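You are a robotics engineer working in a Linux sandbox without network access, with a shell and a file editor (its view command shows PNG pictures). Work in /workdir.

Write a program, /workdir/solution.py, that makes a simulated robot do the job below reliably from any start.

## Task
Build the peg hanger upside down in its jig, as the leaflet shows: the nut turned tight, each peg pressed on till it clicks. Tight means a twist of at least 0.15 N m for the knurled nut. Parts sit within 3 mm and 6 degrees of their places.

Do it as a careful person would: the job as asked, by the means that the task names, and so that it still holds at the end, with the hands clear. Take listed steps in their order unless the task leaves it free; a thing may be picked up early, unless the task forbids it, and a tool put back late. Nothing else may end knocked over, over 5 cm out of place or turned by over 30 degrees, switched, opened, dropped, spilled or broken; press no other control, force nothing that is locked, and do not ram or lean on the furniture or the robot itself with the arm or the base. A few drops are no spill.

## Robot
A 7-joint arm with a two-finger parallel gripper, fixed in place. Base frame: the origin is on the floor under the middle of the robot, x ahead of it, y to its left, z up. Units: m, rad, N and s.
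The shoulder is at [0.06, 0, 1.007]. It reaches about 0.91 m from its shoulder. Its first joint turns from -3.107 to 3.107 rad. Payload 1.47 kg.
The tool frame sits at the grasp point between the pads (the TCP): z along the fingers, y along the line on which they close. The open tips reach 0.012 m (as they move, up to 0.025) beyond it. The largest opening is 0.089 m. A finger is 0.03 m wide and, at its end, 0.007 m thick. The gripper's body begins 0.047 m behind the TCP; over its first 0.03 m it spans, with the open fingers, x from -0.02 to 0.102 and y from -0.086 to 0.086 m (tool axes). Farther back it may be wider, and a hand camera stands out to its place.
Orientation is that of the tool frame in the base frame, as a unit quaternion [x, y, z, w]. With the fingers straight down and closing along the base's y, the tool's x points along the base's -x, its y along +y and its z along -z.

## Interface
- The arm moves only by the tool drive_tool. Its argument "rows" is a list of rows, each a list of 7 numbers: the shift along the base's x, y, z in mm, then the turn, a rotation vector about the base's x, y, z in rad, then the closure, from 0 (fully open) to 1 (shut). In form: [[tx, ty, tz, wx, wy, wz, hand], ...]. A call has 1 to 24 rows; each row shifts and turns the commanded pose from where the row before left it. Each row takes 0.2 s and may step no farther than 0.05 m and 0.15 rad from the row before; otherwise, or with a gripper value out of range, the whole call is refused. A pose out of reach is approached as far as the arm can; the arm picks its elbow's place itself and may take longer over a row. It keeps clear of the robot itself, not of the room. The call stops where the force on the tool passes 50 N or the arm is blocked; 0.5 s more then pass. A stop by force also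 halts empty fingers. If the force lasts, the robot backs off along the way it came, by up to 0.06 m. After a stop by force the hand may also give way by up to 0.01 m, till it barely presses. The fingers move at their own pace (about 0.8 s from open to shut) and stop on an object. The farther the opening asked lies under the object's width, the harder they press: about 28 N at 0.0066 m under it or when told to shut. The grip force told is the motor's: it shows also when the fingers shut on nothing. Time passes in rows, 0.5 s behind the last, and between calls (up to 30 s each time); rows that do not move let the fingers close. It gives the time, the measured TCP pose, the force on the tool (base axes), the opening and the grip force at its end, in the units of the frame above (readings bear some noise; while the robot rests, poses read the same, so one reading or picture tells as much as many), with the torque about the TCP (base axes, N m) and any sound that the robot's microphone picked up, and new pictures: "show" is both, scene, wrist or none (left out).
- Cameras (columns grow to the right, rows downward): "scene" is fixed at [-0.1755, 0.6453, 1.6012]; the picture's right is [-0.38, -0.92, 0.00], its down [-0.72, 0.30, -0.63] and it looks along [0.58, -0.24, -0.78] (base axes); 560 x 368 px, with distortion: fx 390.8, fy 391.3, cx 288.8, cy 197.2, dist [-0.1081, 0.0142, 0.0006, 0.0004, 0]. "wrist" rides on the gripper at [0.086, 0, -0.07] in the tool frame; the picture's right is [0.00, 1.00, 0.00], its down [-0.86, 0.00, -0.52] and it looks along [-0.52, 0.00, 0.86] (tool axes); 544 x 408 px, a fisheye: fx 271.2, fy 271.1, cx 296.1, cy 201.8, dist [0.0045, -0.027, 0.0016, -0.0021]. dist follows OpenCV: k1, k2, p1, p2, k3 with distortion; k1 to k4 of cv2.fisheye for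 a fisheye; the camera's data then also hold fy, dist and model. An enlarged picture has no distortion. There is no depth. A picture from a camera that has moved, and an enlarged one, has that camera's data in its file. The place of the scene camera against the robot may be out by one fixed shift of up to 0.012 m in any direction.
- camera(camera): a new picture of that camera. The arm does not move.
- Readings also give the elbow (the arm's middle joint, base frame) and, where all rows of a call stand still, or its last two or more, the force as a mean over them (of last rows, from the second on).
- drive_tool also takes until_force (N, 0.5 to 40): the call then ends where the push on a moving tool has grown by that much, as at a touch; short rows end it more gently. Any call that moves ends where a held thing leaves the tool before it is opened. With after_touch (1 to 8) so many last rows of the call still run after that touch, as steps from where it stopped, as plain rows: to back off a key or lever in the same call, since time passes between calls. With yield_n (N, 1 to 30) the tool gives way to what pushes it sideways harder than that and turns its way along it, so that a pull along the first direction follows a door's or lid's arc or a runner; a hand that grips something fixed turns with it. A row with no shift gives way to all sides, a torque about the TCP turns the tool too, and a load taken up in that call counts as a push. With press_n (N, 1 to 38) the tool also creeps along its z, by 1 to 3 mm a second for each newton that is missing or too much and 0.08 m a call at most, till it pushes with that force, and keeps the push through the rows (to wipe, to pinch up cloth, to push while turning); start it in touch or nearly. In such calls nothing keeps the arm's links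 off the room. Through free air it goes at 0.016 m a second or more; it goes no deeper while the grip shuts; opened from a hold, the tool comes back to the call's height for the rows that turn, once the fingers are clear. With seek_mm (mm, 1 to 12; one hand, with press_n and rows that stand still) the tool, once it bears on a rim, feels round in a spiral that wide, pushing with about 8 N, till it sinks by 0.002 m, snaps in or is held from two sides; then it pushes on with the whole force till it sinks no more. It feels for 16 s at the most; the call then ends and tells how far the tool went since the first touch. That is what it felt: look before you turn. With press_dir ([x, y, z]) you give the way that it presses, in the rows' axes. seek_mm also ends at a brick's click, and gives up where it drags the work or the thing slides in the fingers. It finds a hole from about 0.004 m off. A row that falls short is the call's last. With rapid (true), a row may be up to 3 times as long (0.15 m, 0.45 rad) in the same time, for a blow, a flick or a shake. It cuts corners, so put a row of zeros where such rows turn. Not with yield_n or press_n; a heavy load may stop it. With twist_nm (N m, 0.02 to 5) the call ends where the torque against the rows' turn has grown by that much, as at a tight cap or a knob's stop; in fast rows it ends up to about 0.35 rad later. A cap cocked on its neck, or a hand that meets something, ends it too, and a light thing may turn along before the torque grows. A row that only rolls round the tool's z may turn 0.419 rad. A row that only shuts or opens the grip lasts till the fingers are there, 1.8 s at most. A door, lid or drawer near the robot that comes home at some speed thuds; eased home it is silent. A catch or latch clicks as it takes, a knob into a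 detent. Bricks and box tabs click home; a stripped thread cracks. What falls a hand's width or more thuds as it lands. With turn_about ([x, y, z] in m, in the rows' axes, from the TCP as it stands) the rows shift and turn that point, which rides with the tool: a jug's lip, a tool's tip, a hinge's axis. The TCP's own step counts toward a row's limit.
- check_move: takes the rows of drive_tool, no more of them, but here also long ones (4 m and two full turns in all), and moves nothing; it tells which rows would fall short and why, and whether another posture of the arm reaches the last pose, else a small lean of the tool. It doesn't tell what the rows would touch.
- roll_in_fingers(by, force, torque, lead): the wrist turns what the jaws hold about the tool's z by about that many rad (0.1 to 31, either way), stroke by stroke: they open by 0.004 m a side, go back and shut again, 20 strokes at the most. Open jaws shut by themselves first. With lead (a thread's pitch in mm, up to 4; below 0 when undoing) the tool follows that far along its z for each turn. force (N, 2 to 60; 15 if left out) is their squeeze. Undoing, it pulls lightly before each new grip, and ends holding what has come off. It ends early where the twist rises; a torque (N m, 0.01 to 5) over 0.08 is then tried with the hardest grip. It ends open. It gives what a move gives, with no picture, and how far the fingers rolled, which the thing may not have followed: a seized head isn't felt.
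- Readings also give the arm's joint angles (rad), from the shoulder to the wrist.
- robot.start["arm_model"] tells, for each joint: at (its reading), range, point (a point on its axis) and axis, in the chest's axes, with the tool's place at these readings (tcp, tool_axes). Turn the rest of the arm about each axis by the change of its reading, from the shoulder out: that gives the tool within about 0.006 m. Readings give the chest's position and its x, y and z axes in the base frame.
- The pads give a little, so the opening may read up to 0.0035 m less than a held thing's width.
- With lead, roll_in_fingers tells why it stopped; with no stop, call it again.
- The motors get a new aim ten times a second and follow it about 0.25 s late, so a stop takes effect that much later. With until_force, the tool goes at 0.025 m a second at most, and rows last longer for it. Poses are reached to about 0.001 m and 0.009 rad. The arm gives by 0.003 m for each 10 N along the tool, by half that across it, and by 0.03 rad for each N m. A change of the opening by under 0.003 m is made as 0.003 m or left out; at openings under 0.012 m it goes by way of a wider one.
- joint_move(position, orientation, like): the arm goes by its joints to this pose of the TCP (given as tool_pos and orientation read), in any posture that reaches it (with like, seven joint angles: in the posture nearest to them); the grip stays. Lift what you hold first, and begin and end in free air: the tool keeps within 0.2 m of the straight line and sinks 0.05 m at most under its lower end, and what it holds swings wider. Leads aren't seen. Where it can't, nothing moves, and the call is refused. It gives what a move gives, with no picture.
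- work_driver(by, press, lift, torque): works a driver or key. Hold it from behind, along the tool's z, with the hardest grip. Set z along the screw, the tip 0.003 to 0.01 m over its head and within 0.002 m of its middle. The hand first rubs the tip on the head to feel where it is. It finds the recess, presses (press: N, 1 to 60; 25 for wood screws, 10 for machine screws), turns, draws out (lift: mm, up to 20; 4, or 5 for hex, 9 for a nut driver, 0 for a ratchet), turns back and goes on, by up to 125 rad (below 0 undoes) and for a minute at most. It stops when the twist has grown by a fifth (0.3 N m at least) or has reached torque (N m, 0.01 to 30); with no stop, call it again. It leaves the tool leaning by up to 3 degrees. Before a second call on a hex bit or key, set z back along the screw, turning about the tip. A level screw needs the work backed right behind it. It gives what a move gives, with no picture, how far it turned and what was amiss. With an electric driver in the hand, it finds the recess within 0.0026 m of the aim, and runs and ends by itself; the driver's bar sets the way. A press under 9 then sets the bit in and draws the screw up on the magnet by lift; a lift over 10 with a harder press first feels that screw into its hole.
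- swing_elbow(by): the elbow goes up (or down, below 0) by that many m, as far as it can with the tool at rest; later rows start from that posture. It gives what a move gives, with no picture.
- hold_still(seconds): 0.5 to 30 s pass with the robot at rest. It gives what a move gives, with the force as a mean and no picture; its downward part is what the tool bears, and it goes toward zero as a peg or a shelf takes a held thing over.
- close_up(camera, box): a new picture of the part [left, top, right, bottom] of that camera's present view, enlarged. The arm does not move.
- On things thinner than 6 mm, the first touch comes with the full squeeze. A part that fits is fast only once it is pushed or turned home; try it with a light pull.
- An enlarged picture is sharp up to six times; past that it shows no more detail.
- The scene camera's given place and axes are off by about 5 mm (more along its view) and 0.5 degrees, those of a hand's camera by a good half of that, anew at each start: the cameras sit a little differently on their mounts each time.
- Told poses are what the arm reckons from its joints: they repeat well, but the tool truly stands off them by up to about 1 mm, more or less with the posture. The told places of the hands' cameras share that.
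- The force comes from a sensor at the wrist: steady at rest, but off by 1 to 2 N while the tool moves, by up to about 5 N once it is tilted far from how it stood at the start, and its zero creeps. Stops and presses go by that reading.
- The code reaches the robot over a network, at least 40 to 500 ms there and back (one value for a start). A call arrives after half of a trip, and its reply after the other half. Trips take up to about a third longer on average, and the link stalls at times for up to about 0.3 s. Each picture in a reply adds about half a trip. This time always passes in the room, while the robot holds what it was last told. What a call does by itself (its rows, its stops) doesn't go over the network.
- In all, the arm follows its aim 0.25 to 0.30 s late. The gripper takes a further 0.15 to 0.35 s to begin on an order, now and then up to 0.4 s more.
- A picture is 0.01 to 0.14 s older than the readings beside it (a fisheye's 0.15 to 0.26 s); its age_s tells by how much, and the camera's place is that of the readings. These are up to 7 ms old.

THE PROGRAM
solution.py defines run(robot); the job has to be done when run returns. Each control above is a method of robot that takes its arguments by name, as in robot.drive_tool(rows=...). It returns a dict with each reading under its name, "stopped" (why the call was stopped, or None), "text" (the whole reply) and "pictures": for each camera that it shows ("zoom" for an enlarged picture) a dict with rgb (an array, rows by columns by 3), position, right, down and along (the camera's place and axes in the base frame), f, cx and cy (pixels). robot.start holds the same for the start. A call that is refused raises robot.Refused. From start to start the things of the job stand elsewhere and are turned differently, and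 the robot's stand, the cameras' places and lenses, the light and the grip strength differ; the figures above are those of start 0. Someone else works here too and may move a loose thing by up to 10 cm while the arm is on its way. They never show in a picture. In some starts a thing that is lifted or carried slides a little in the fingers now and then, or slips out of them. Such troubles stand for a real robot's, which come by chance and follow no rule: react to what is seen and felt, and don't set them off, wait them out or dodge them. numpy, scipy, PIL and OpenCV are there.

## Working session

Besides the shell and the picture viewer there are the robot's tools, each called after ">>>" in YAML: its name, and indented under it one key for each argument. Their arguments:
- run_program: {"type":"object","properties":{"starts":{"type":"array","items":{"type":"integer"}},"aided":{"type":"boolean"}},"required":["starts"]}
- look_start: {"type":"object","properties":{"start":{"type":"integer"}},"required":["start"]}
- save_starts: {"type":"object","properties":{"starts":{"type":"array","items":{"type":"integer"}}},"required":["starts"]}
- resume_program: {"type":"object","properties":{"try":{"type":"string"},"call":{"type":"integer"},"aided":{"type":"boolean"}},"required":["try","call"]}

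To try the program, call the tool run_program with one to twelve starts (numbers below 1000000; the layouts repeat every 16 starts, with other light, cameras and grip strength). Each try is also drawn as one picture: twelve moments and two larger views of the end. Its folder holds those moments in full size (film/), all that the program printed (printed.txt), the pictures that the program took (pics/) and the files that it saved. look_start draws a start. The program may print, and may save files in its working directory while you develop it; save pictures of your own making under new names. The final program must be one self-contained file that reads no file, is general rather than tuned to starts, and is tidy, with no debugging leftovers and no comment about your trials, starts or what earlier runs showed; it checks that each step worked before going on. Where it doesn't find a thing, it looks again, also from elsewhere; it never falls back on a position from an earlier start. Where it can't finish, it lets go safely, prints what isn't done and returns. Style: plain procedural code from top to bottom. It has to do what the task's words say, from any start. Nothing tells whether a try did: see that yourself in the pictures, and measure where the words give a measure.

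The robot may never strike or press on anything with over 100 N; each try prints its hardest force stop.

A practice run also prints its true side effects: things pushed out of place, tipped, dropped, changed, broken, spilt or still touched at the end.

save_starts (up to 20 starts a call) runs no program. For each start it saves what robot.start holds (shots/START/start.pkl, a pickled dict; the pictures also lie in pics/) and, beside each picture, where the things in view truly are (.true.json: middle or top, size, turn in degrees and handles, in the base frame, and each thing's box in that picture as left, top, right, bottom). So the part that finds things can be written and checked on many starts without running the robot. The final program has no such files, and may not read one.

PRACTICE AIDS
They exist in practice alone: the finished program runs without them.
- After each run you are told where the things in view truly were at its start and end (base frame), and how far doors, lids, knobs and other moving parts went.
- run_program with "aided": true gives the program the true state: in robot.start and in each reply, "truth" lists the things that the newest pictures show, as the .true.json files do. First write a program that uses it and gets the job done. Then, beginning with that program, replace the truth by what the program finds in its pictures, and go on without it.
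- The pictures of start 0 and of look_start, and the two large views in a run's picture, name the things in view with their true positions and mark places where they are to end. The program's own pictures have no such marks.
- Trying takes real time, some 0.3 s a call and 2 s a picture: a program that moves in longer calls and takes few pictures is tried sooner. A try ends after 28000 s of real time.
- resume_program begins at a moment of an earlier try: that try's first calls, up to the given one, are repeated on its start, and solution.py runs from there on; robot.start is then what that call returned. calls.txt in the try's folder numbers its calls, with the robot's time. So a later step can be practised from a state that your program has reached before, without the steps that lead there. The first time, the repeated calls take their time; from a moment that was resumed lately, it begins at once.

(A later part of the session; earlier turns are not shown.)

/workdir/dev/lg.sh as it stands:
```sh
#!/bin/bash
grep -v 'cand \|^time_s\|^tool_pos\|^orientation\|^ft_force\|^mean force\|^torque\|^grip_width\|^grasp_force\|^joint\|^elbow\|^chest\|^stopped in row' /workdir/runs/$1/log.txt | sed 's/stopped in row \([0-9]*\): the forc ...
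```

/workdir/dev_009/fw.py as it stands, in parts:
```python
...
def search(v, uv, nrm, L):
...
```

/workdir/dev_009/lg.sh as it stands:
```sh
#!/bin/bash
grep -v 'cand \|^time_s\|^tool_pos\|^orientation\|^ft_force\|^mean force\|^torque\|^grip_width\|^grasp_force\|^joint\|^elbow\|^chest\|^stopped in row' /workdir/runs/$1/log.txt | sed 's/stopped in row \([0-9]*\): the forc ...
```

```bash
cd /workdir; for s in 18 25 29; do echo "=== $s"; dev/lg.sh 010_start$s 230 | awk '/== peg 4/{p=1} p' | grep -v 'line_up\|LOW ELB' | head -75; done
```

```text
=== 18
[ 584.6|v50] == peg 4 0
[ 587.6|v51] close look 0.99 0.88 [ 1.76 -0.09 0.11 0.04 0.04 -1.45]
[ 587.6|v51] grip peg room 20.92 lean 0.0
[ 593.6|v51] gripped 12.0 27.9 [-0.6 0.2 -0.6]
[ 597.2|v52] hold 0.9 [-0.07 0.36 0.06 -0.07 -0.04 0.8 ] slid 0.92 [-2.46 0.18 2.12 -0.31 1.67 0.75] opening 12.0
[ 597.2|v52] stud 0.92 [-1.39 -2.82 0.34 -0. -0.02 -0.65]
[ 602.3|v52] press 14 [ 0.59 0.07 7.55 0.06 -0.06 179.89] [-1.3 0.1 1.6] False TOUCH
[ 619.5|v52] SEEK 2, -0.0001, 1.0]]
[ 619.5|v52] after seek [ 2.2 -0.83 6.45 0.6 -0.96 179.32] [-4.5 1.9 6. ] False
[ 623.6|v52] REPLY ['ft_force: [-9.6, -4.0, 24.6]', 'torque: [-0.3, 0.25, 0.03]', 'grip_width: 0.012', 'grasp_force: 28.1', 'heard: snap']
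[ 623.6|v52] press 33 [ 3.48 -0.45 0.65 -0.06 0.96 -179.79] [-9.6 -4. 24.6] True None
[ 627.5|v52] MISS [ 1.61 -2.63 -5.85] None
[ 627.5|v53] peg 0.84 [ 0.99 -1.2 -0.53 0.56 0.92 2.04]
[ 627.5|v53] == peg 5 0
[ 630.5|v54] close look 1.0 0.88 [-0.01 -0.92 0.04 0.04 0.02 -1.87]
[ 630.5|v54] grip peg room 21.73 lean 0.0
[ 636.6|v54] gripped 12.0 27.5 [-0.9 0.4 0. ]
[ 641.2|v55] hold 0.97 [-0. 0.57 0.08 -0.55 -0.16 -0.54] slid 0.97 [-0.01 0.61 0.09 -0.51 -0.15 -0.75] opening 12.0
[ 641.2|v55] stud 0.86 [-1.1 -4.65 0.42 0. -0.02 -1.27]
[ 647.6|v55] press 14 [ 0.2 0.04 7.56 0.05 -0.47 179.8 ] [-1.1 0.2 1.9] False TOUCH
[ 664.7|v55] SEEK 1, -0.0002, 1.0]]
[ 664.7|v55] after seek [ 0.84 0.51 6.27 -0.89 0.51 178.92] [ 1.1 -1.4 8.6] False
[ 668.8|v55] REPLY ['ft_force: [-2.4, -4.8, 24.8]', 'torque: [-0.43, -0.06, 0.03]', 'grip_width: 0.012', 'grasp_force: 27.6', 'heard: snap']
[ 668.8|v55] press 33 [ 1.11 1.11 0.47 -1.7 0.46 179.68] [-2.4 -4.8 24.8] True None
[ 672.7|v55] MISS [-3.25 -0.31 -7.32] None
[ 672.7|v55] !! peg 5 the arm did not get there (None)
[ 672.7|v55] == peg 5 1
[ 676.5|v56] close look 1.0 0.88 [-0.04 -0.95 0.07 0.04 0.03 -3.18]
[ 676.5|v56] grip peg room 21.8 lean 0.0
[ 682.8|v56] gripped 12.0 28.0 [-1. 0.6 -0.6]
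[ 687.3|v57] hold 0.83 [-0.06 0.32 -0.77 0.15 -0.72 0.6 ] slid 0.78 [-2.72 0.16 2.68 -0. 2.49 1.08] opening 12.0
[ 687.3|v57] stud 0.91 [ 0.17 1.58 -0.18 0. 0.01 0.58]
[ 688.7|v57] MISS [-2.25 -1.6 6.52] None
[ 689.8|v57] MISS [1.06 1.22 5.02] None
[ 690.8|v57] MISS [2.02 2.6 1.92] None
[ 693.7|v57] press 14 [ 3.21 0.45 14.13 1.26 0.45 -180. ] [-2.6 -0.9 1.9] False TOUCH
[ 704.3|v57] REPLY ['ft_force: [-3.4, -1.7, 1.6]', 'mean force: [-2.53, -0.74, 9.68]', 'torque: [-0.19, -0.08, 0.03]', 'grip_width: 0.012', 'grasp_force: 28.3', 'the tool went since the first touch: [-0.0033, -0.0078, -0.0118]', '
[ 704.3|v57] SEEK 1, -0.0001, 1.0]]
[ 704.3|v57] after seek [ -4.81 -3.64 2.03 -0.64 1.05 179.8 ] [-3.4 -1.7 1.6] False
[ 707.7|v57] press 33 [ -2.97 -4.01 1.84 -1.61 1.06 179.65] [-7. -7. 19.1] False None
[ 711.4|v57] press 40 [ 1.32 -3.3 -14.03 -3.04 0.87 179.42] [-3.5 -2.8 19.6] False None
[ 715.9|v57] press plain [ -2.14 -4.8 -13.76 -1.37 1.15 179.54] [-0.5 -0.5 2. ] False None
[ 718.8|v57] REPLY ['ft_force: [-1.0, 0.5, -0.9]', 'torque: [-0.09, -0.15, 0.01]', 'grip_width: 0.012', 'grasp_force: 27.8', 'heard: pop']
[ 720.6|v57] !! peg 5 the peg did not click
[ 720.6|v57] == peg 5 2
[ 722.8|v58] hold 0.61 [-0.19 0.15 -4.45 0.14 -0.54 0.45] slid 0.78 [-4.27 -0.2 -6.85 0.08 -9.7 0.37] opening 12.0
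[ 722.8|v58] stud 0.9 [ 0.13 -0.55 -0.14 -0.01 0.01 -0.17]
[ 729.4|v58] press 14 [ 0.38 0.72 1.31 -0.16 0.26 -179.51] [-3.6 -1.9 11.1] False None
[ 732.7|v58] press 33 [ 6.75 1.41 -3.03 1.85 0.43 -179.55] [ 0.4 2.2 20.9] False None
[ 736.1|v58] press 40 [ 11.39 1.59 -8.54 3.46 0.54 -179.47] [ 2.7 4.7 28.1] False None
[ 740.8|v58] press plain [ 2.82 0.98 -25. 0.48 0.39 -179.45] [ 3. 6.8 -0.5] False None
[ 745.5|v58] !! peg 5 the peg did not click
[ 745.5|v58] == peg 5 3
[ 749.3|v58] MISS [-2.43 -2.52 -0.99] None
[ 770.5|v60] close look 0.95 0.88 [-1.3 6.7 -0.05 -0.06 0.02 2.45]
[ 770.5|v60] grip peg room 21.28 lean 0.0
[ 776.7|v60] gripped 12.0 27.9 [-1.2 0.3 -0.5]
[ 781.1|v61] hold 0.95 [ 0.12 0.53 -0.27 -0.31 -0.07 0.01] slid 0.99 [ 0.45 0.54 -0.61 -0.3 -0.3 0.09] opening 12.0
[ 781.1|v61] stud 0.7 [-3.79 0.88 0.87 0.01 -0.04 1.67]
[ 787.5|v61] press 14 [-0.11 -0.39 8.43 -0.45 0.04 -0.22] [-1. 0.3 0.1] False TOUCH
[ 796.6|v61] REPLY ['ft_force: [-0.8, 0.3, 0.5]', 'mean force: [-1.26, -0.19, 7.16]', 'torque: [-0.13, -0.08, 0.02]', 'grip_width: 0.012', 'grasp_force: 28.2', 'the tool went since the first touch: [0.0017, 0.0044, -0.008]', 'stop
[ 796.6|v61] SEEK 0]]
[ 796.6|v61] after seek [ 4.09 1.56 0.32 -0.25 0.21 -0.32] [-0.8 0.3 0.5] False
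[ 799.7|v61] press 33 [ 4.91 1.79 0.23 -0.28 -0.16 -0.32] [-4.1 -3.7 17.6] False None
[ 803.2|v61] press 40 [13.46 2.18 -2.22 -0.4 -1.86 -0.33] [ 0.2 1.5 29.6] False None
[ 807.7|v61] press plain [ 7.08 2.63 -10.57 -0.22 -0.31 -0.22] [1.6 3.8 0.9] False None
[ 813.2|v61] !! peg 5 the peg did not click
[ 813.2|v61] == peg 5 4
[ 814.6|v61] MISS [31.06 36.71 34.8 ] None
[ 814.6|v61] !! peg 5 the arm did not get there (None)
[ 814.6|v61] == peg 5 5
[ 815.6|v61] MISS [280.13 11.06 119.32] None
[ 815.6|v61] !! peg 5 the arm did not get there (None)
[ 815.6|v61] == peg 5 6
[ 816.6|v61] MISS [36.05 42.06 44.16] None
=== 25
[ 570.8|v50] == peg 4 0
[ 573.3|v51] close look 0.99 0.88 [ -1.42 0.28 -0.03 -0.03 0.07 178.08]
[ 573.3|v51] grip peg room 20.59 lean 0.0
[ 580.2|v51] gripped 11.8 27.7 [ 0.2 -0.1 0.1]
[ 583.7|v52] hold 0.96 [ 0.27 -0.04 0.31 0.16 -0.13 0.44] slid 0.94 [-0.14 -0.08 0.54 0.12 0.38 0.67] opening 11.8
[ 583.7|v52] stud 0.9 [-0.49 -0.82 0.39 0.01 -0.01 -0.03]
[ 589.3|v52] press 14 [ 0.14 0.6 4.41 0.05 0.2 -0.06] [-0.1 -0.6 1. ] False TOUCH
[ 593.3|v52] REPLY ['ft_force: [-4.9, -4.9, 21.1]', 'torque: [-0.19, 0.32, 0.03]', 'grip_width: 0.0118', 'grasp_force: 27.7', 'heard: snap']
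[ 593.3|v52] press 33 [ 0.5 1.1 0.01 0.04 -0.03 0.05] [-4.9 -4.9 21.1] True None
[ 597.3|v53] peg 0.94 [ 0.32 1.03 1.23 -0.1 0.46 1. ]
[ 597.3|v53] == peg 5 0
[ 600.6|v54] close look 0.99 0.88 [-0.92 0.47 -0.06 -0.04 -0.03 -2.56]
[ 600.6|v54] grip peg room 21.04 lean 0.0
[ 607.2|v54] gripped 11.8 28.2 [ 0.1 -0.1 -0.2]
[ 611.8|v55] hold 1.0 [ 0.26 0.07 0.39 -0.04 -0.32 0.07] slid 0.96 [ 0.39 0.08 0.02 -0.03 -0.14 -0.02] opening 11.8
[ 611.8|v55] stud 0.93 [-0.14 1.44 0.3 0.01 -0.01 0.95]
[ 617.1|v55] press 14 [ 0.53 -0.5 7.78 -0.09 0.19 179.98] [-0.2 -0.9 2.7] False TOUCH
[ 634.3|v55] SEEK 2, -0.0002, 1.0]]
[ 634.3|v55] after seek [ 0.93 0.59 5.47 1.13 -0.16 179.1 ] [-4.6 -4.1 8. ] False
[ 638.5|v55] press 33 [ 8.81 0.44 1.6 -1.29 0.13 179.93] [-1.2 -1.6 23.9] False None
[ 642.3|v55] press 40 [ 12.68 0.4 -9.38 -2.09 0.08 179.82] [-0.4 -1.1 33.2] False None
[ 647.1|v55] press plain [ 10.34 0.68 -21.88 -2.4 -0.17 179.81] [6.8 8.9 1.4] False None
[ 652.0|v55] !! peg 5 the peg did not click
[ 652.0|v55] == peg 5 1
[ 654.6|v55] MISS [-3.31 -4.43 -3.42] None
[ 654.6|v56] hold 0.22 [-0.3 -0.04 -9.92 0.12 -0.22 0.27] slid 0.27 [-4.54 0.12 -7.45 -0.24 -9.01 -3.34] opening 11.8
[ 654.6|v56] !! peg 5 the peg cannot be made out in the fingers
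[ 654.6|v56] == peg 5 2
[ 657.5|v57] hold 0.25 [-0.26 0.15 -8. -0.24 -2.11 -0.42] slid 0.25 [ -3.67 0.05 -8.1 0.04 -10.15 -0.05] opening 11.8
[ 657.5|v57] !! peg 5 the peg cannot be made out in the fingers
[ 657.5|v57] == peg 5 3
[ 673.8|v58] survey peg 1 [(112.0, 400.0, 76)]
[ 681.1|v59] close look 0.38 0.81 [ 5.92 -1.69 -0.04 0.03 0.01 9.62]
[ 681.1|v59] !! peg 5 the peg is not where it was
[ 681.1|v59] == peg 5 4
[ 698.3|v61] close look 0.12 0.0 [ 5.82 -1.58 0.01 -0.01 0.02 87.44]
[ 698.3|v61] !! peg 5 the peg is not where it was
[ 698.3|v61] == peg 5 5
[ 703.2|v62] survey peg 2 [(567.0, 125.0, 133), (602.0, 89.0, 136)]
[ 709.1|v63] close look 1.0 0.88 [-0.86 1.21 -0.05 -0.03 -0.03 1.27]
[ 709.1|v63] grip peg room 21.26 lean 0.0
[ 716.0|v63] gripped 11.8 28.5 [ 0.2 -0.3 0.1]
[ 720.6|v64] hold 0.93 [ 0.05 0.37 -0.05 -0.29 0.26 0.32] slid 0.94 [ 0.17 0.33 -0.15 -0.34 0.2 0.51] opening 11.8
[ 720.6|v64] stud 0.19 [-0.46 -3.57 0.04 0. -0. -1.53]
[ 720.6|v64] !! peg 5 the stud cannot be made out
[ 720.6|v64] == peg 5 6
[ 723.6|v65] hold 0.98 [ 0.23 -0.16 0.23 0.25 -0.25 -0.31] slid 0.95 [-1.6 -0.16 1.73 0.26 1.13 -0.14] opening 11.8
[ 723.6|v65] stud 0.23 [-0.65 -2.95 0.11 0. -0. -1.01]
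[ 723.6|v65] !! peg 5 the stud cannot be made out
=== 29
[ 625.6|v52] == peg 4 0
[ 628.7|v53] close look 1.0 0.88 [ 1.28 0.71 -0.04 0.02 -0.02 -0.87]
[ 628.7|v53] grip peg room 21.35 lean 0.0
[ 635.4|v53] gripped 12.0 28.4 [-0.8 -0.2 -0.5]
[ 639.1|v54] hold 0.96 [ 0.01 0.34 0.33 -0.15 -0.33 -0.19] slid 0.96 [-2.68 0.3 2.63 -0.25 1.49 -0.78] opening 12.0
[ 639.1|v54] stud 0.92 [ 0.8 -2.69 -0.04 0.01 0. -0.52]
[ 644.9|v54] press 14 [ 0.47 0.09 4.95 -0.45 -0.06 -179.86] [-0.1 -0.8 0.7] False TOUCH
[ 648.8|v54] REPLY ['ft_force: [-3.7, -3.4, 18.0]', 'torque: [-0.22, 0.17, 0.03]', 'grip_width: 0.012', 'grasp_force: 27.8', 'heard: snap']
[ 648.8|v54] press 33 [ 1.26 1.15 0.55 0.09 0.47 -179.86] [-3.7 -3.4 18. ] True None
[ 652.8|v55] peg 0.95 [ 0.18 0.61 1.45 -0.01 0.36 0.5 ]
[ 652.8|v55] == peg 5 0
[ 655.9|v56] close look 1.0 0.88 [ 0.51 -0.43 -0.08 0.01 -0.03 -1.63]
[ 655.9|v56] grip peg room 21.71 lean 0.0
[ 662.5|v56] gripped 12.0 27.8 [-0.3 0.1 -0.4]
[ 667.2|v57] hold 1.0 [ 0.16 0.21 0.38 0.05 -0.4 0. ] slid 0.91 [-1.4 0.08 1.68 -0.14 0.83 -0.44] opening 12.0
[ 667.2|v57] stud 0.86 [-0.6 -3.79 0.19 0.01 -0.01 -1.19]
[ 674.8|v57] press 14 [ 0.72 -0.54 7.57 0.4 -0.08 180. ] [-0.8 -1. 2.1] False TOUCH
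[ 692.2|v57] SEEK 1, -0.0003, 1.0]]
[ 692.2|v57] after seek [ 0.71 -1.68 6.08 0.54 -0.91 -179.15] [ 2.5 -4.3 8.5] False
[ 696.3|v57] REPLY ['ft_force: [-1.3, -5.2, 22.8]', 'torque: [-0.27, 0.07, 0.0]', 'grip_width: 0.012', 'grasp_force: 28.4', 'heard: snap']
[ 696.3|v57] press 33 [ 1.91 1.69 -1.11 -1.4 0.29 179.78] [-1.3 -5.2 22.8] True None
[ 700.6|v57] MISS [-4.87 1.91 -7.41] None
[ 700.6|v57] !! peg 5 the arm did not get there (None)
[ 700.6|v57] == peg 5 1
[ 704.6|v58] close look 0.99 0.88 [ 0.31 -0.36 -0.06 0.01 -0.02 -3.2 ]
[ 704.6|v58] grip peg room 22.06 lean 0.0
[ 711.6|v58] gripped 12.5 27.9 [-0.3 0. 0. ]
[ 716.2|v59] hold 0.73 [-0.51 0.25 -0.46 -0.45 -1.66 -0.82] slid 0.82 [-5.49 0.09 2.88 -0.11 -2.79 -0.84] opening 12.0
[ 716.2|v59] stud 0.85 [ 0.05 1.47 -0.04 0. 0. 0.62]
[ 717.9|v59] MISS [-1.74 -1.05 6.88] None
[ 719.2|v59] MISS [0.63 0.89 3.28] None
[ 720.4|v59] MISS [1.36 1.69 2.88] None
[ 723.4|v59] press 14 [ 2.19 -0.41 9.75 0.6 -0.07 -180.01] [-0.6 -0.8 1.6] False TOUCH
[ 729.8|v59] REPLY ['ft_force: [-0.1, -0.2, -1.1]', 'mean force: [-0.75, -0.59, 8.1]', 'torque: [0.03, -0.02, 0.0]', 'grip_width: 0.012', 'grasp_force: 27.5', 'the tool went since the first touch: [-0.0024, 0.0024, -0.0093]', 'hea
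[ 729.8|v59] SEEK 01, 0.0001, 1.0]]
heard: pop, thud
[ 729.8|v59] after seek [ 1.63 2.15 -0.18 0.73 0.86 179.85] [-0.1 -0.2 -1.1] False
[ 733.0|v59] press 33 [ 3.29 2.27 -3.52 0.09 0.74 179.75] [-2.3 -2.3 10.8] False None
[ 736.5|v59] press 40 [ 7.49 2.57 -5.19 -1.51 0.66 179.74] [-1.3 -0.8 23.6] False None
[ 740.4|v59] REPLY ['ft_force: [-0.7, -1.0, 0.6]', 'torque: [0.04, -0.05, -0.01]', 'grip_width: 0.012', 'grasp_force: 28.4', 'stops so far: 1, the hardest at 50 N', 'stopped in row 15: the force on the tool passed its limit at 50 
[ 740.4|v59] press plain [ 8.81 2.59 -28.69 -1.49 0.26 179.75] [-0.7 -1. 0.6] False stopped in row 15: the force on the tool passed its limit at 50 N (the readings are from after the stop); the commanded pose is now the measured o
[ 743.4|v59] REPLY ['ft_force: [0.1, -0.4, -0.8]', 'torque: [0.05, 0.0, 0.0]', 'grip_width: 0.012', 'grasp_force: 28.0', 'stops so far: 1, the hardest at 50 N']
[ 745.4|v59] REPLY ['ft_force: [-0.5, -0.5, 0.0]', 'torque: [0.06, -0.06, -0.01]', 'grip_width: 0.012', 'grasp_force: 28.7', 'stops so far: 1, the hardest at 50 N']
[ 745.4|v59] !! peg 5 the peg did not click
[ 745.4|v59] == peg 5 2
[ 747.0|v59] REPLY ['ft_force: [-0.2, -0.6, -0.5]', 'torque: [0.09, -0.04, -0.01]', 'grip_width: 0.012', 'grasp_force: 27.7', 'out of reach, approached as far as the arm can: row 3 (row 3: the arm is stretched; short by 0.011 m an
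[ 747.0|v59] MISS [24.72 31.8 56.4 ] None
[ 747.0|v59] !! peg 5 the arm did not get there (None)
[ 747.0|v59] == peg 5 3
[ 748.3|v59] REPLY ['ft_force: [-0.5, 0.0, -0.4]', 'torque: [-0.01, -0.07, -0.01]', 'grip_width: 0.012', 'grasp_force: 27.1', 'out of reach, approached as far as the arm can: row 1 (row 1: the arm is stretched; short by 0.007 m an
[ 748.3|v59] MISS [282.59 15.76 136.62] None
[ 748.3|v59] !! peg 5 the arm did not get there (None)
[ 748.3|v59] == peg 5 4
[ 750.5|v59] REPLY ['ft_force: [0.0, -0.2, -0.7]', 'torque: [0.02, 0.02, 0.0]', 'grip_width: 0.012', 'grasp_force: 28.1', 'stops so far: 1, the hardest at 50 N']
[ 750.5|v60] hold 0.46 [-0.04 -0.03 -7.97 -0.11 -0.02 0.35] slid 0.44 [-4.72 -0.06 4.58 0.08 -5.16 0.37] opening 12.0
[ 750.5|v60] !! peg 5 the peg cannot be made out in the fingers
[ 750.5|v60] == peg 5 5
[ 754.6|v60] REPLY ['ft_force: [-0.3, -0.1, -0.4]', 'torque: [0.0, -0.04, -0.01]', 'grip_width: 0.012', 'grasp_force: 28.2', 'stops so far: 1, the hardest at 50 N']
[ 759.0|v60] REPLY ['ft_force: [-0.4, 0.0, -0.1]', 'torque: [-0.02, -0.06, 0.0]', 'grip_width: 0.012', 'grasp_force: 27.5', 'stops so far: 1, the hardest at 50 N']
[ 760.3|v60] REPLY ['ft_force: [-0.3, 0.0, 0.1]', 'mean force: [-0.35, 0.02, 0.01]', 'torque: [-0.01, -0.04, 0.0]', 'grip_width: 0.0265', 'grasp_force: 0.1', 'stops so far: 1, the hardest at 50 N']
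[ 762.1|v60] REPLY ['ft_force: [-0.3, -0.1, -0.5]', 'torque: [0.01, -0.03, 0.0]', 'grip_width: 0.0265', 'grasp_force: 0.1', 'stops so far: 1, the hardest at 50 N']
[ 763.7|v60] REPLY ['ft_force: [-0.5, 0.1, -0.3]', 'torque: [-0.02, -0.07, -0.01]', 'grip_width: 0.0265', 'grasp_force: 0.1', 'stops so far: 1, the hardest at 50 N']
[ 766.2|v60] REPLY ['ft_force: [-0.3, -0.1, -0.5]', 'torque: [0.01, -0.04, 0.0]', 'grip_width: 0.0887', 'grasp_force: 0.0', 'stops so far: 1, the hardest at 50 N']
[ 774.4|v61] REPLY ['ft_force: [-0.3, 0.1, -0.3]', 'torque: [-0.03, -0.03, -0.01]', 'grip_width: 0.03', 'grasp_force: 0.0', 'stops so far: 1, the hardest at 50 N']
[ 774.4|v62] close look 0.97 0.75 [ 0.6 0.4 -0.1 -0.02 0.04 2.75]
[ 774.4|v62] grip peg room 22.5 lean 0.0
[ 776.9|v62] REPLY ['ft_force: [0.1, -0.1, -0.5]', 'torque: [0.0, 0.02, 0.0]', 'grip_width: 0.03', 'grasp_force: 0.0', 'stops so far: 1, the hardest at 50 N']
[ 779.4|v62] REPLY ['ft_force: [-0.2, 0.0, -0.3]', 'torque: [-0.02, -0.02, -0.01]', 'grip_width: 0.03', 'grasp_force: 0.0', 'stops so far: 1, the hardest at 50 N']
[ 781.0|v62] REPLY ['ft_force: [-0.2, 0.0, -0.4]', 'mean force: [-0.17, -0.11, -0.32]', 'torque: [-0.01, -0.02, -0.01]', 'grip_width: 0.012', 'grasp_force: 28.3', 'stops so far: 1, the hardest at 50 N']
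[ 781.0|v62] gripped 12.0 28.3 [-0.2 0. -0.4]
[ 785.5|v62] REPLY ['ft_force: [-0.3, 0.2, -0.4]', 'torque: [-0.04, -0.03, 0.0]', 'grip_width: 0.012', 'grasp_force: 27.9', 'stops so far: 1, the hardest at 50 N']
[ 785.5|v63] hold 0.97 [ 0.11 0.09 0.87 -0.19 -0.12 -0.27] slid 0.97 [ 0.14 0.1 0.84 -0.18 -0.16 -0.4 ] opening 12.0
[ 785.5|v63] stud 0.94 [-0.53 -5.73 -0.44 0.02 0.01 -2.65]
[ 787.4|v63] REPLY ['ft_force: [-0.4, 0.3, -0.8]', 'torque: [-0.05, -0.06, -0.01]', 'grip_width: 0.012', 'grasp_force: 28.2', 'stops so far: 1, the hardest at 50 N']
[ 788.3|v63] REPLY ['ft_force: [-0.4, 0.0, -0.2]', 'torque: [-0.01, -0.05, -0.01]', 'grip_width: 0.012', 'grasp_force: 28.4', 'stops so far: 1, the hardest at 50 N']
```

```bash
cd /workdir && cat > dev/press.py <<'EOF'
import sys,re,glob
import numpy as np
for run in sys.argv[1:]:
    L=open(f'/workdir/runs/{run}/log.txt').read().split('\n')
    hook=[l for l in L if '] hook ' in l][-1]
    h=np.array(re.search(r'\] hook \S+ \[([^\]]*)\]',hook).group(1).split(),float)
    out=np.arctan2(h[1],h[0]-60); print('##',run,'dist',round(np.hypot(h[0]-60,h[1])))
    line=''
    for l in L:
        m=re.search(r'== peg (\d) (\d)',l)
        if m:
            if line: print(line)
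            line=f'{m.group(1)}.{m.group(2)}'
        m=re.search(r'(press \w+|after seek) \[([^\]]*)\] \[([^\]]*)\] (\w+)(.*)',l)
        if m and line:
            c=np.array(m.group(2).split(),float); F=np.array(m.group(3).split(),float)
            r=F[0]*np.cos(out)+F[1]*np.sin(out)
            line+=f" | {m.group(1)[6:]:4s} x{c[0]:.1f} y{c[1]:.1f} z{c[2]:.1f}"+(f" F{F[2]:.0f}/{r:.0f}" if F[2]>5 else '')+('*' if m.group(4)=='True' else '')
    print(line)
EOF
python3 dev/press.py 010_start{17,19,20,23,24,26,27,28,30} | cut -c1-200
```

```text
## 010_start17 dist 524
1.0 | 14   x-0.6 y0.5 z8.0 | seek x0.0 y-1.5 z6.9 F10/-0 | 33   x-1.5 y-0.8 z0.6 F40/-11*
2.0 | 14   x-0.6 y1.4 z7.2 | seek x0.2 y0.5 z6.0 F8/-0 | 33   x-1.2 y2.0 z-0.5 F32/-7*
3.0 | 14   x0.3 y1.5 z4.6 | 33   x1.0 y2.7 z-0.2 F21/-5*
4.0 | 14   x0.5 y0.4 z8.1 | seek x2.1 y-1.0 z6.6 F7/-1 | 33   x3.4 y-0.8 z0.9 F25/-9*
5.0 | 14   x0.8 y-0.4 z0.7 F11/-2*
6.0 | 14   x0.9 y-0.8 z7.8 | seek x1.9 y-2.3 z6.8 F6/-1 | 33   x3.0 y-3.9 z0.6 F27/-7*
7.0 | 14   x0.1 y-0.8 z0.6*
8.0
8.1
## 010_start19 dist 518
1.0 | 14   x-0.6 y0.3 z6.0 | 33   x-2.6 y0.3 z0.6 F27/-10*
2.0 | 14   x-0.2 y0.9 z0.7*
3.0 | 14   x-0.1 y0.8 z2.1*
4.0 | 14   x0.7 y0.5 z0.5 F12/-3*
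5.0 | 14   x0.9 y-0.4 z8.0 | seek x0.7 y-0.3 z5.8 F10/-6 | 33   x7.4 y-0.4 z2.1 F27/-5 | 40   x9.7 y-0.5 z-7.1 F38/-7*
6.0
6.1 | 14   x0.7 y-0.3 z0.5 F11/-3*
7.0 | 14   x0.4 y-0.8 z4.3 | 33   x0.6 y-2.7 z0.2 F23/-7*
8.0 | 14   x-0.5 y-0.4 z4.5 | 33   x-0.6 y-1.1 z-0.1 F27/-9*
## 010_start20 dist 568
1.0 | 14   x-0.0 y-0.4 z3.5 | 33   x-0.9 y0.0 z0.2 F26/-10*
2.0 | 14   x-0.0 y0.9 z5.5 | 33   x-0.9 y2.7 z0.6 F23/-7*
3.0 | 14   x0.1 y1.2 z7.4 | seek x-1.3 y3.6 z6.3 F10/-3 | 33   x-1.5 y5.3 z0.0 F26/-8*
4.0 | 14   x0.3 y0.3 z0.8*
5.0 | 14   x-0.5 y-0.4 z6.0 | 33   x1.9 y-0.1 z1.3 F18/-4*
6.0 | 14   x0.4 y-0.7 z7.1 | seek x0.5 y-0.8 z5.2 F7/-1 | 33   x1.8 y-2.2 z-1.6 F23/-6*
7.0 | 14   x0.8 y-2.0 z8.0 | seek x1.6 y-3.1 z6.8 F9/-3 | 33   x2.7 y-5.9 z-0.1 F27/-8*
8.0 | 14   x0.2 y-0.7 z5.1 | 33   x-0.3 y-1.9 z0.1 F27/-10*
## 010_start23 dist 472
1.0 | 14   x-0.4 y0.3 z6.9 | seek x-1.2 y0.5 z5.4 F9/-5 | 33   x-11.4 y1.0 z0.3 F28/-1 | 40   x-10.6 y0.8 z-15.4 F32/-4*
2.0 | 14   x0.2 y0.3 z6.4 | seek x0.1 y-0.0 z4.2 F8/5 | 33   x-0.3 y1.1 z-2.0 F30/-4*
3.0 | 14   x-0.4 y1.6 z5.3 | 33   x-0.7 y3.0 z0.2 F24/-5*
4.0 | 14   x-0.1 y0.5 z5.2 | 33   x0.8 y2.2 z-0.2 F20/-7*
5.0 | 14   x-0.4 y0.4 z4.9 | 33   x0.9 y0.3 z-0.4 F19/-6*
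6.0 | 14   x0.6 y0.5 z4.4 | 33   x1.2 y-0.2 z-0.2 F21/-5*
7.0 | 14   x0.1 y-0.6 z5.3 | 33   x0.7 y-2.5 z-0.1 F23/-5*
8.0 | 14   x-0.2 y-0.1 z6.7 | seek x-0.3 y0.7 z4.8 F8/3 | 33   x0.4 y-1.6 z-1.3 F34/-6*
## 010_start24 dist 401
1.0 | 14   x-0.6 y-0.0 z1.0*
2.0 | 14   x0.0 y0.9 z0.8*
3.0 | 14   x-0.0 y1.0 z5.1 | 33   x-0.0 y2.9 z0.5 F27/-8*
4.0 | 14   x-0.3 y0.5 z5.0 | 33   x1.0 y1.3 z0.7 F25/-7*
5.0 | 14   x0.2 y0.1 z6.5 | seek x1.0 y0.1 z4.8 F11/-5 | 33   x4.5 y1.1 z-0.1 F32/-11*
6.0 | 14   x0.4 y-0.2 z5.5 | 33   x1.5 y-1.0 z1.0 F24/-9*
7.0 | 14   x0.4 y-0.3 z2.2*
8.0 | 14   x-0.0 y-0.9 z3.0*
## 010_start26 dist 522
1.0 | 14   x-0.3 y0.1 z3.0*
2.0 | 14   x-0.1 y1.1 z5.6 | 33   x-1.1 y2.1 z0.6 F23/-6*
3.0 | 14   x0.0 y-0.1 z2.7*
4.0 | 14   x0.3 y0.7 z7.6 | seek x1.6 y-0.2 z6.0 F8/-1 | 33   x1.6 y-0.1 z0.6*
5.0 | 14   x0.8 y0.1 z7.8 | seek x1.9 y1.2 z5.6 F8/-6 | 33   x8.3 y1.0 z2.4 F23/-2 | 40   x11.8 y1.1 z-11.1 F29/-2 | plain x10.7 y0.8 z-23.5*
6.0 | 14   x0.6 y-0.1 z3.3 | 33   x2.2 y-1.4 z0.2 F18/-6*
7.0 | 14   x0.4 y-0.5 z0.6*
8.0 | 14   x-0.5 y-0.9 z7.1 | seek x0.1 y-1.9 z4.9 F9/1 | 33   x0.8 y-4.4 z-1.8 F32/-7*
## 010_start27 dist 472
1.0 | 14   x-0.7 y-0.2 z7.4 | seek x-0.4 y-2.4 z6.1 F10/0 | 33   x-3.0 y-2.7 z-0.7 F38/-10*
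2.0 | 14   x-0.2 y0.5 z8.0 | seek x0.0 y-0.8 z6.5 F9/-5 | 33   x-4.2 y1.2 z-0.3 F35/-12*
3.0 | 14   x0.6 y0.8 z4.8 | 33   x0.1 y2.4 z-0.1 F23/-6*
4.0 | 14   x0.4 y1.1 z0.8*
5.0 | 14   x0.5 y0.1 z4.7 | 33   x1.8 y0.5 z0.6 F22/-5*
6.0 | 14   x0.7 y-0.4 z8.1 | seek x0.3 y-0.4 z6.5 F7/1 | 33   x2.5 y-0.7 z-0.4 F28/-4*
7.0 | 14   x0.8 y-0.9 z8.3 | seek x2.1 y-2.8 z0.5*
8.0 | 14   x0.3 y-0.5 z4.3 | 33   x0.5 y-1.8 z-0.3 F29/-10*
## 010_start28 dist 469
1.0 | 14   x-0.6 y0.2 z8.0 | seek x-0.1 y-2.1 z6.6 F7/-2 | 33   x-2.1 y-1.7 z0.6 F36/-13*
2.0 | 14   x0.5 y1.3 z8.2 | seek x-0.2 y4.2 z6.8 F7/0 | 33   x-0.4 y5.5 z0.3 F35/-9*
3.0 | 14   x0.2 y0.3 z5.2 | 33   x0.3 y1.4 z-0.3 F21/-7*
4.0 | 14   x0.4 y0.1 z5.1 | 33   x1.1 y0.8 z0.3 F23/-10*
5.0 | 14   x0.7 y0.2 z7.2 | seek x2.6 y0.9 z5.0 F8/-6 | 33   x10.5 y0.7 z1.4 F24/-2 | 40   x13.0 y1.0 z-9.6 F35/-3 | plain x10.9 y2.1 z-24.2*
6.0 | 14   x0.4 y-0.7 z3.3*
7.0 | 14   x0.8 y-0.6 z7.5 | seek x1.8 y-2.7 z7.1 F6/-2 | 33   x3.0 y-6.2 z1.9 F36/-11*
8.0 | 14   x-0.1 y-0.6 z6.0 | 33   x-0.5 y-1.5 z-0.6 F29/-12*
## 010_start30 dist 407
1.0 | 14   x0.1 y0.3 z2.5*
2.0 | 14   x-0.3 y0.9 z7.2 | seek x1.1 y-0.1 z5.1 F8/2 | 33   x0.9 y0.9 z-1.1 F33/-7*
3.0 | 14   x-0.1 y0.5 z4.1 | 33   x-0.1 y1.9 z-0.2 F22/-7*
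4.0 | 14   x0.3 y0.3 z4.3 | 33   x1.3 y0.8 z-0.1 F23/-10*
5.0 | 14   x0.9 y0.1 z6.8 | seek x2.1 y0.1 z4.8 F8/-6 | 33   x9.9 y-0.3 z0.8 F26/-3 | 40   x10.5 y-1.1 z-12.2 F32/-5*
6.0 | 14   x0.0 y-0.9 z6.3 | seek x0.4 y0.5 z4.7 F9/-3 | 33   x8.4 y-0.5 z-0.2 F30/-4 | 40   x9.9 y-1.6 z-13.5 F33/-4 | plain x7.8 y0.7 z-24.6 F7/4*
7.0 | 14   x-0.0 y-1.2 z7.8 | seek x1.8 y-2.8 z5.6 F8/-2 | 33   x1.9 y-5.4 z-0.8 F31/-9*
8.0 | 14   x-0.3 y-0.4 z7.0 | seek x0.2 y-2.9 z5.1 F8/3 | 33   x0.3 y-4.2 z-1.1 F35/-9*
```

```bash
cd /workdir && ls && ls dev runs && wc -l dev/*.py solution.py
```

```text
__pycache__
dev
dev_009
dev_010
pics
runs
shots
solution.py
start0
dev:
build.sh
col.py
dims.py
fw.py
lg.sh
lib0.py
measure.py
mont.py
ortho.py
p0_dbg.py
p1_geom.py
p2_see.py
p3_move.py
p4_job.py
press.py
rv.py
state.json
t_board.py
t_det.py
t_det2.py
t_s.py

runs:
002_start1
003_start5
004_start5
005_start5
006_start5
007_start5
007_start6
008_start0
008_start5
008_start6
009_start0
009_start3
009_start5
009_start6
010_start17
010_start18
010_start19
010_start20
010_start23
010_start24
010_start25
010_start26
010_start27
010_start28
010_start29
010_start30
    33 dev/col.py
    34 dev/dims.py
    88 dev/fw.py
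    43 dev/lib0.py
   104 dev/measure.py
    11 dev/mont.py
    24 dev/ortho.py
    31 dev/p0_dbg.py
   263 dev/p1_geom.py
   299 dev/p2_see.py
   125 dev/p3_move.py
   503 dev/p4_job.py
    19 dev/press.py
    52 dev/rv.py
     8 dev/t_board.py
    13 dev/t_det.py
    17 dev/t_det2.py
    19 dev/t_s.py
  1221 solution.py
  2907 total
```

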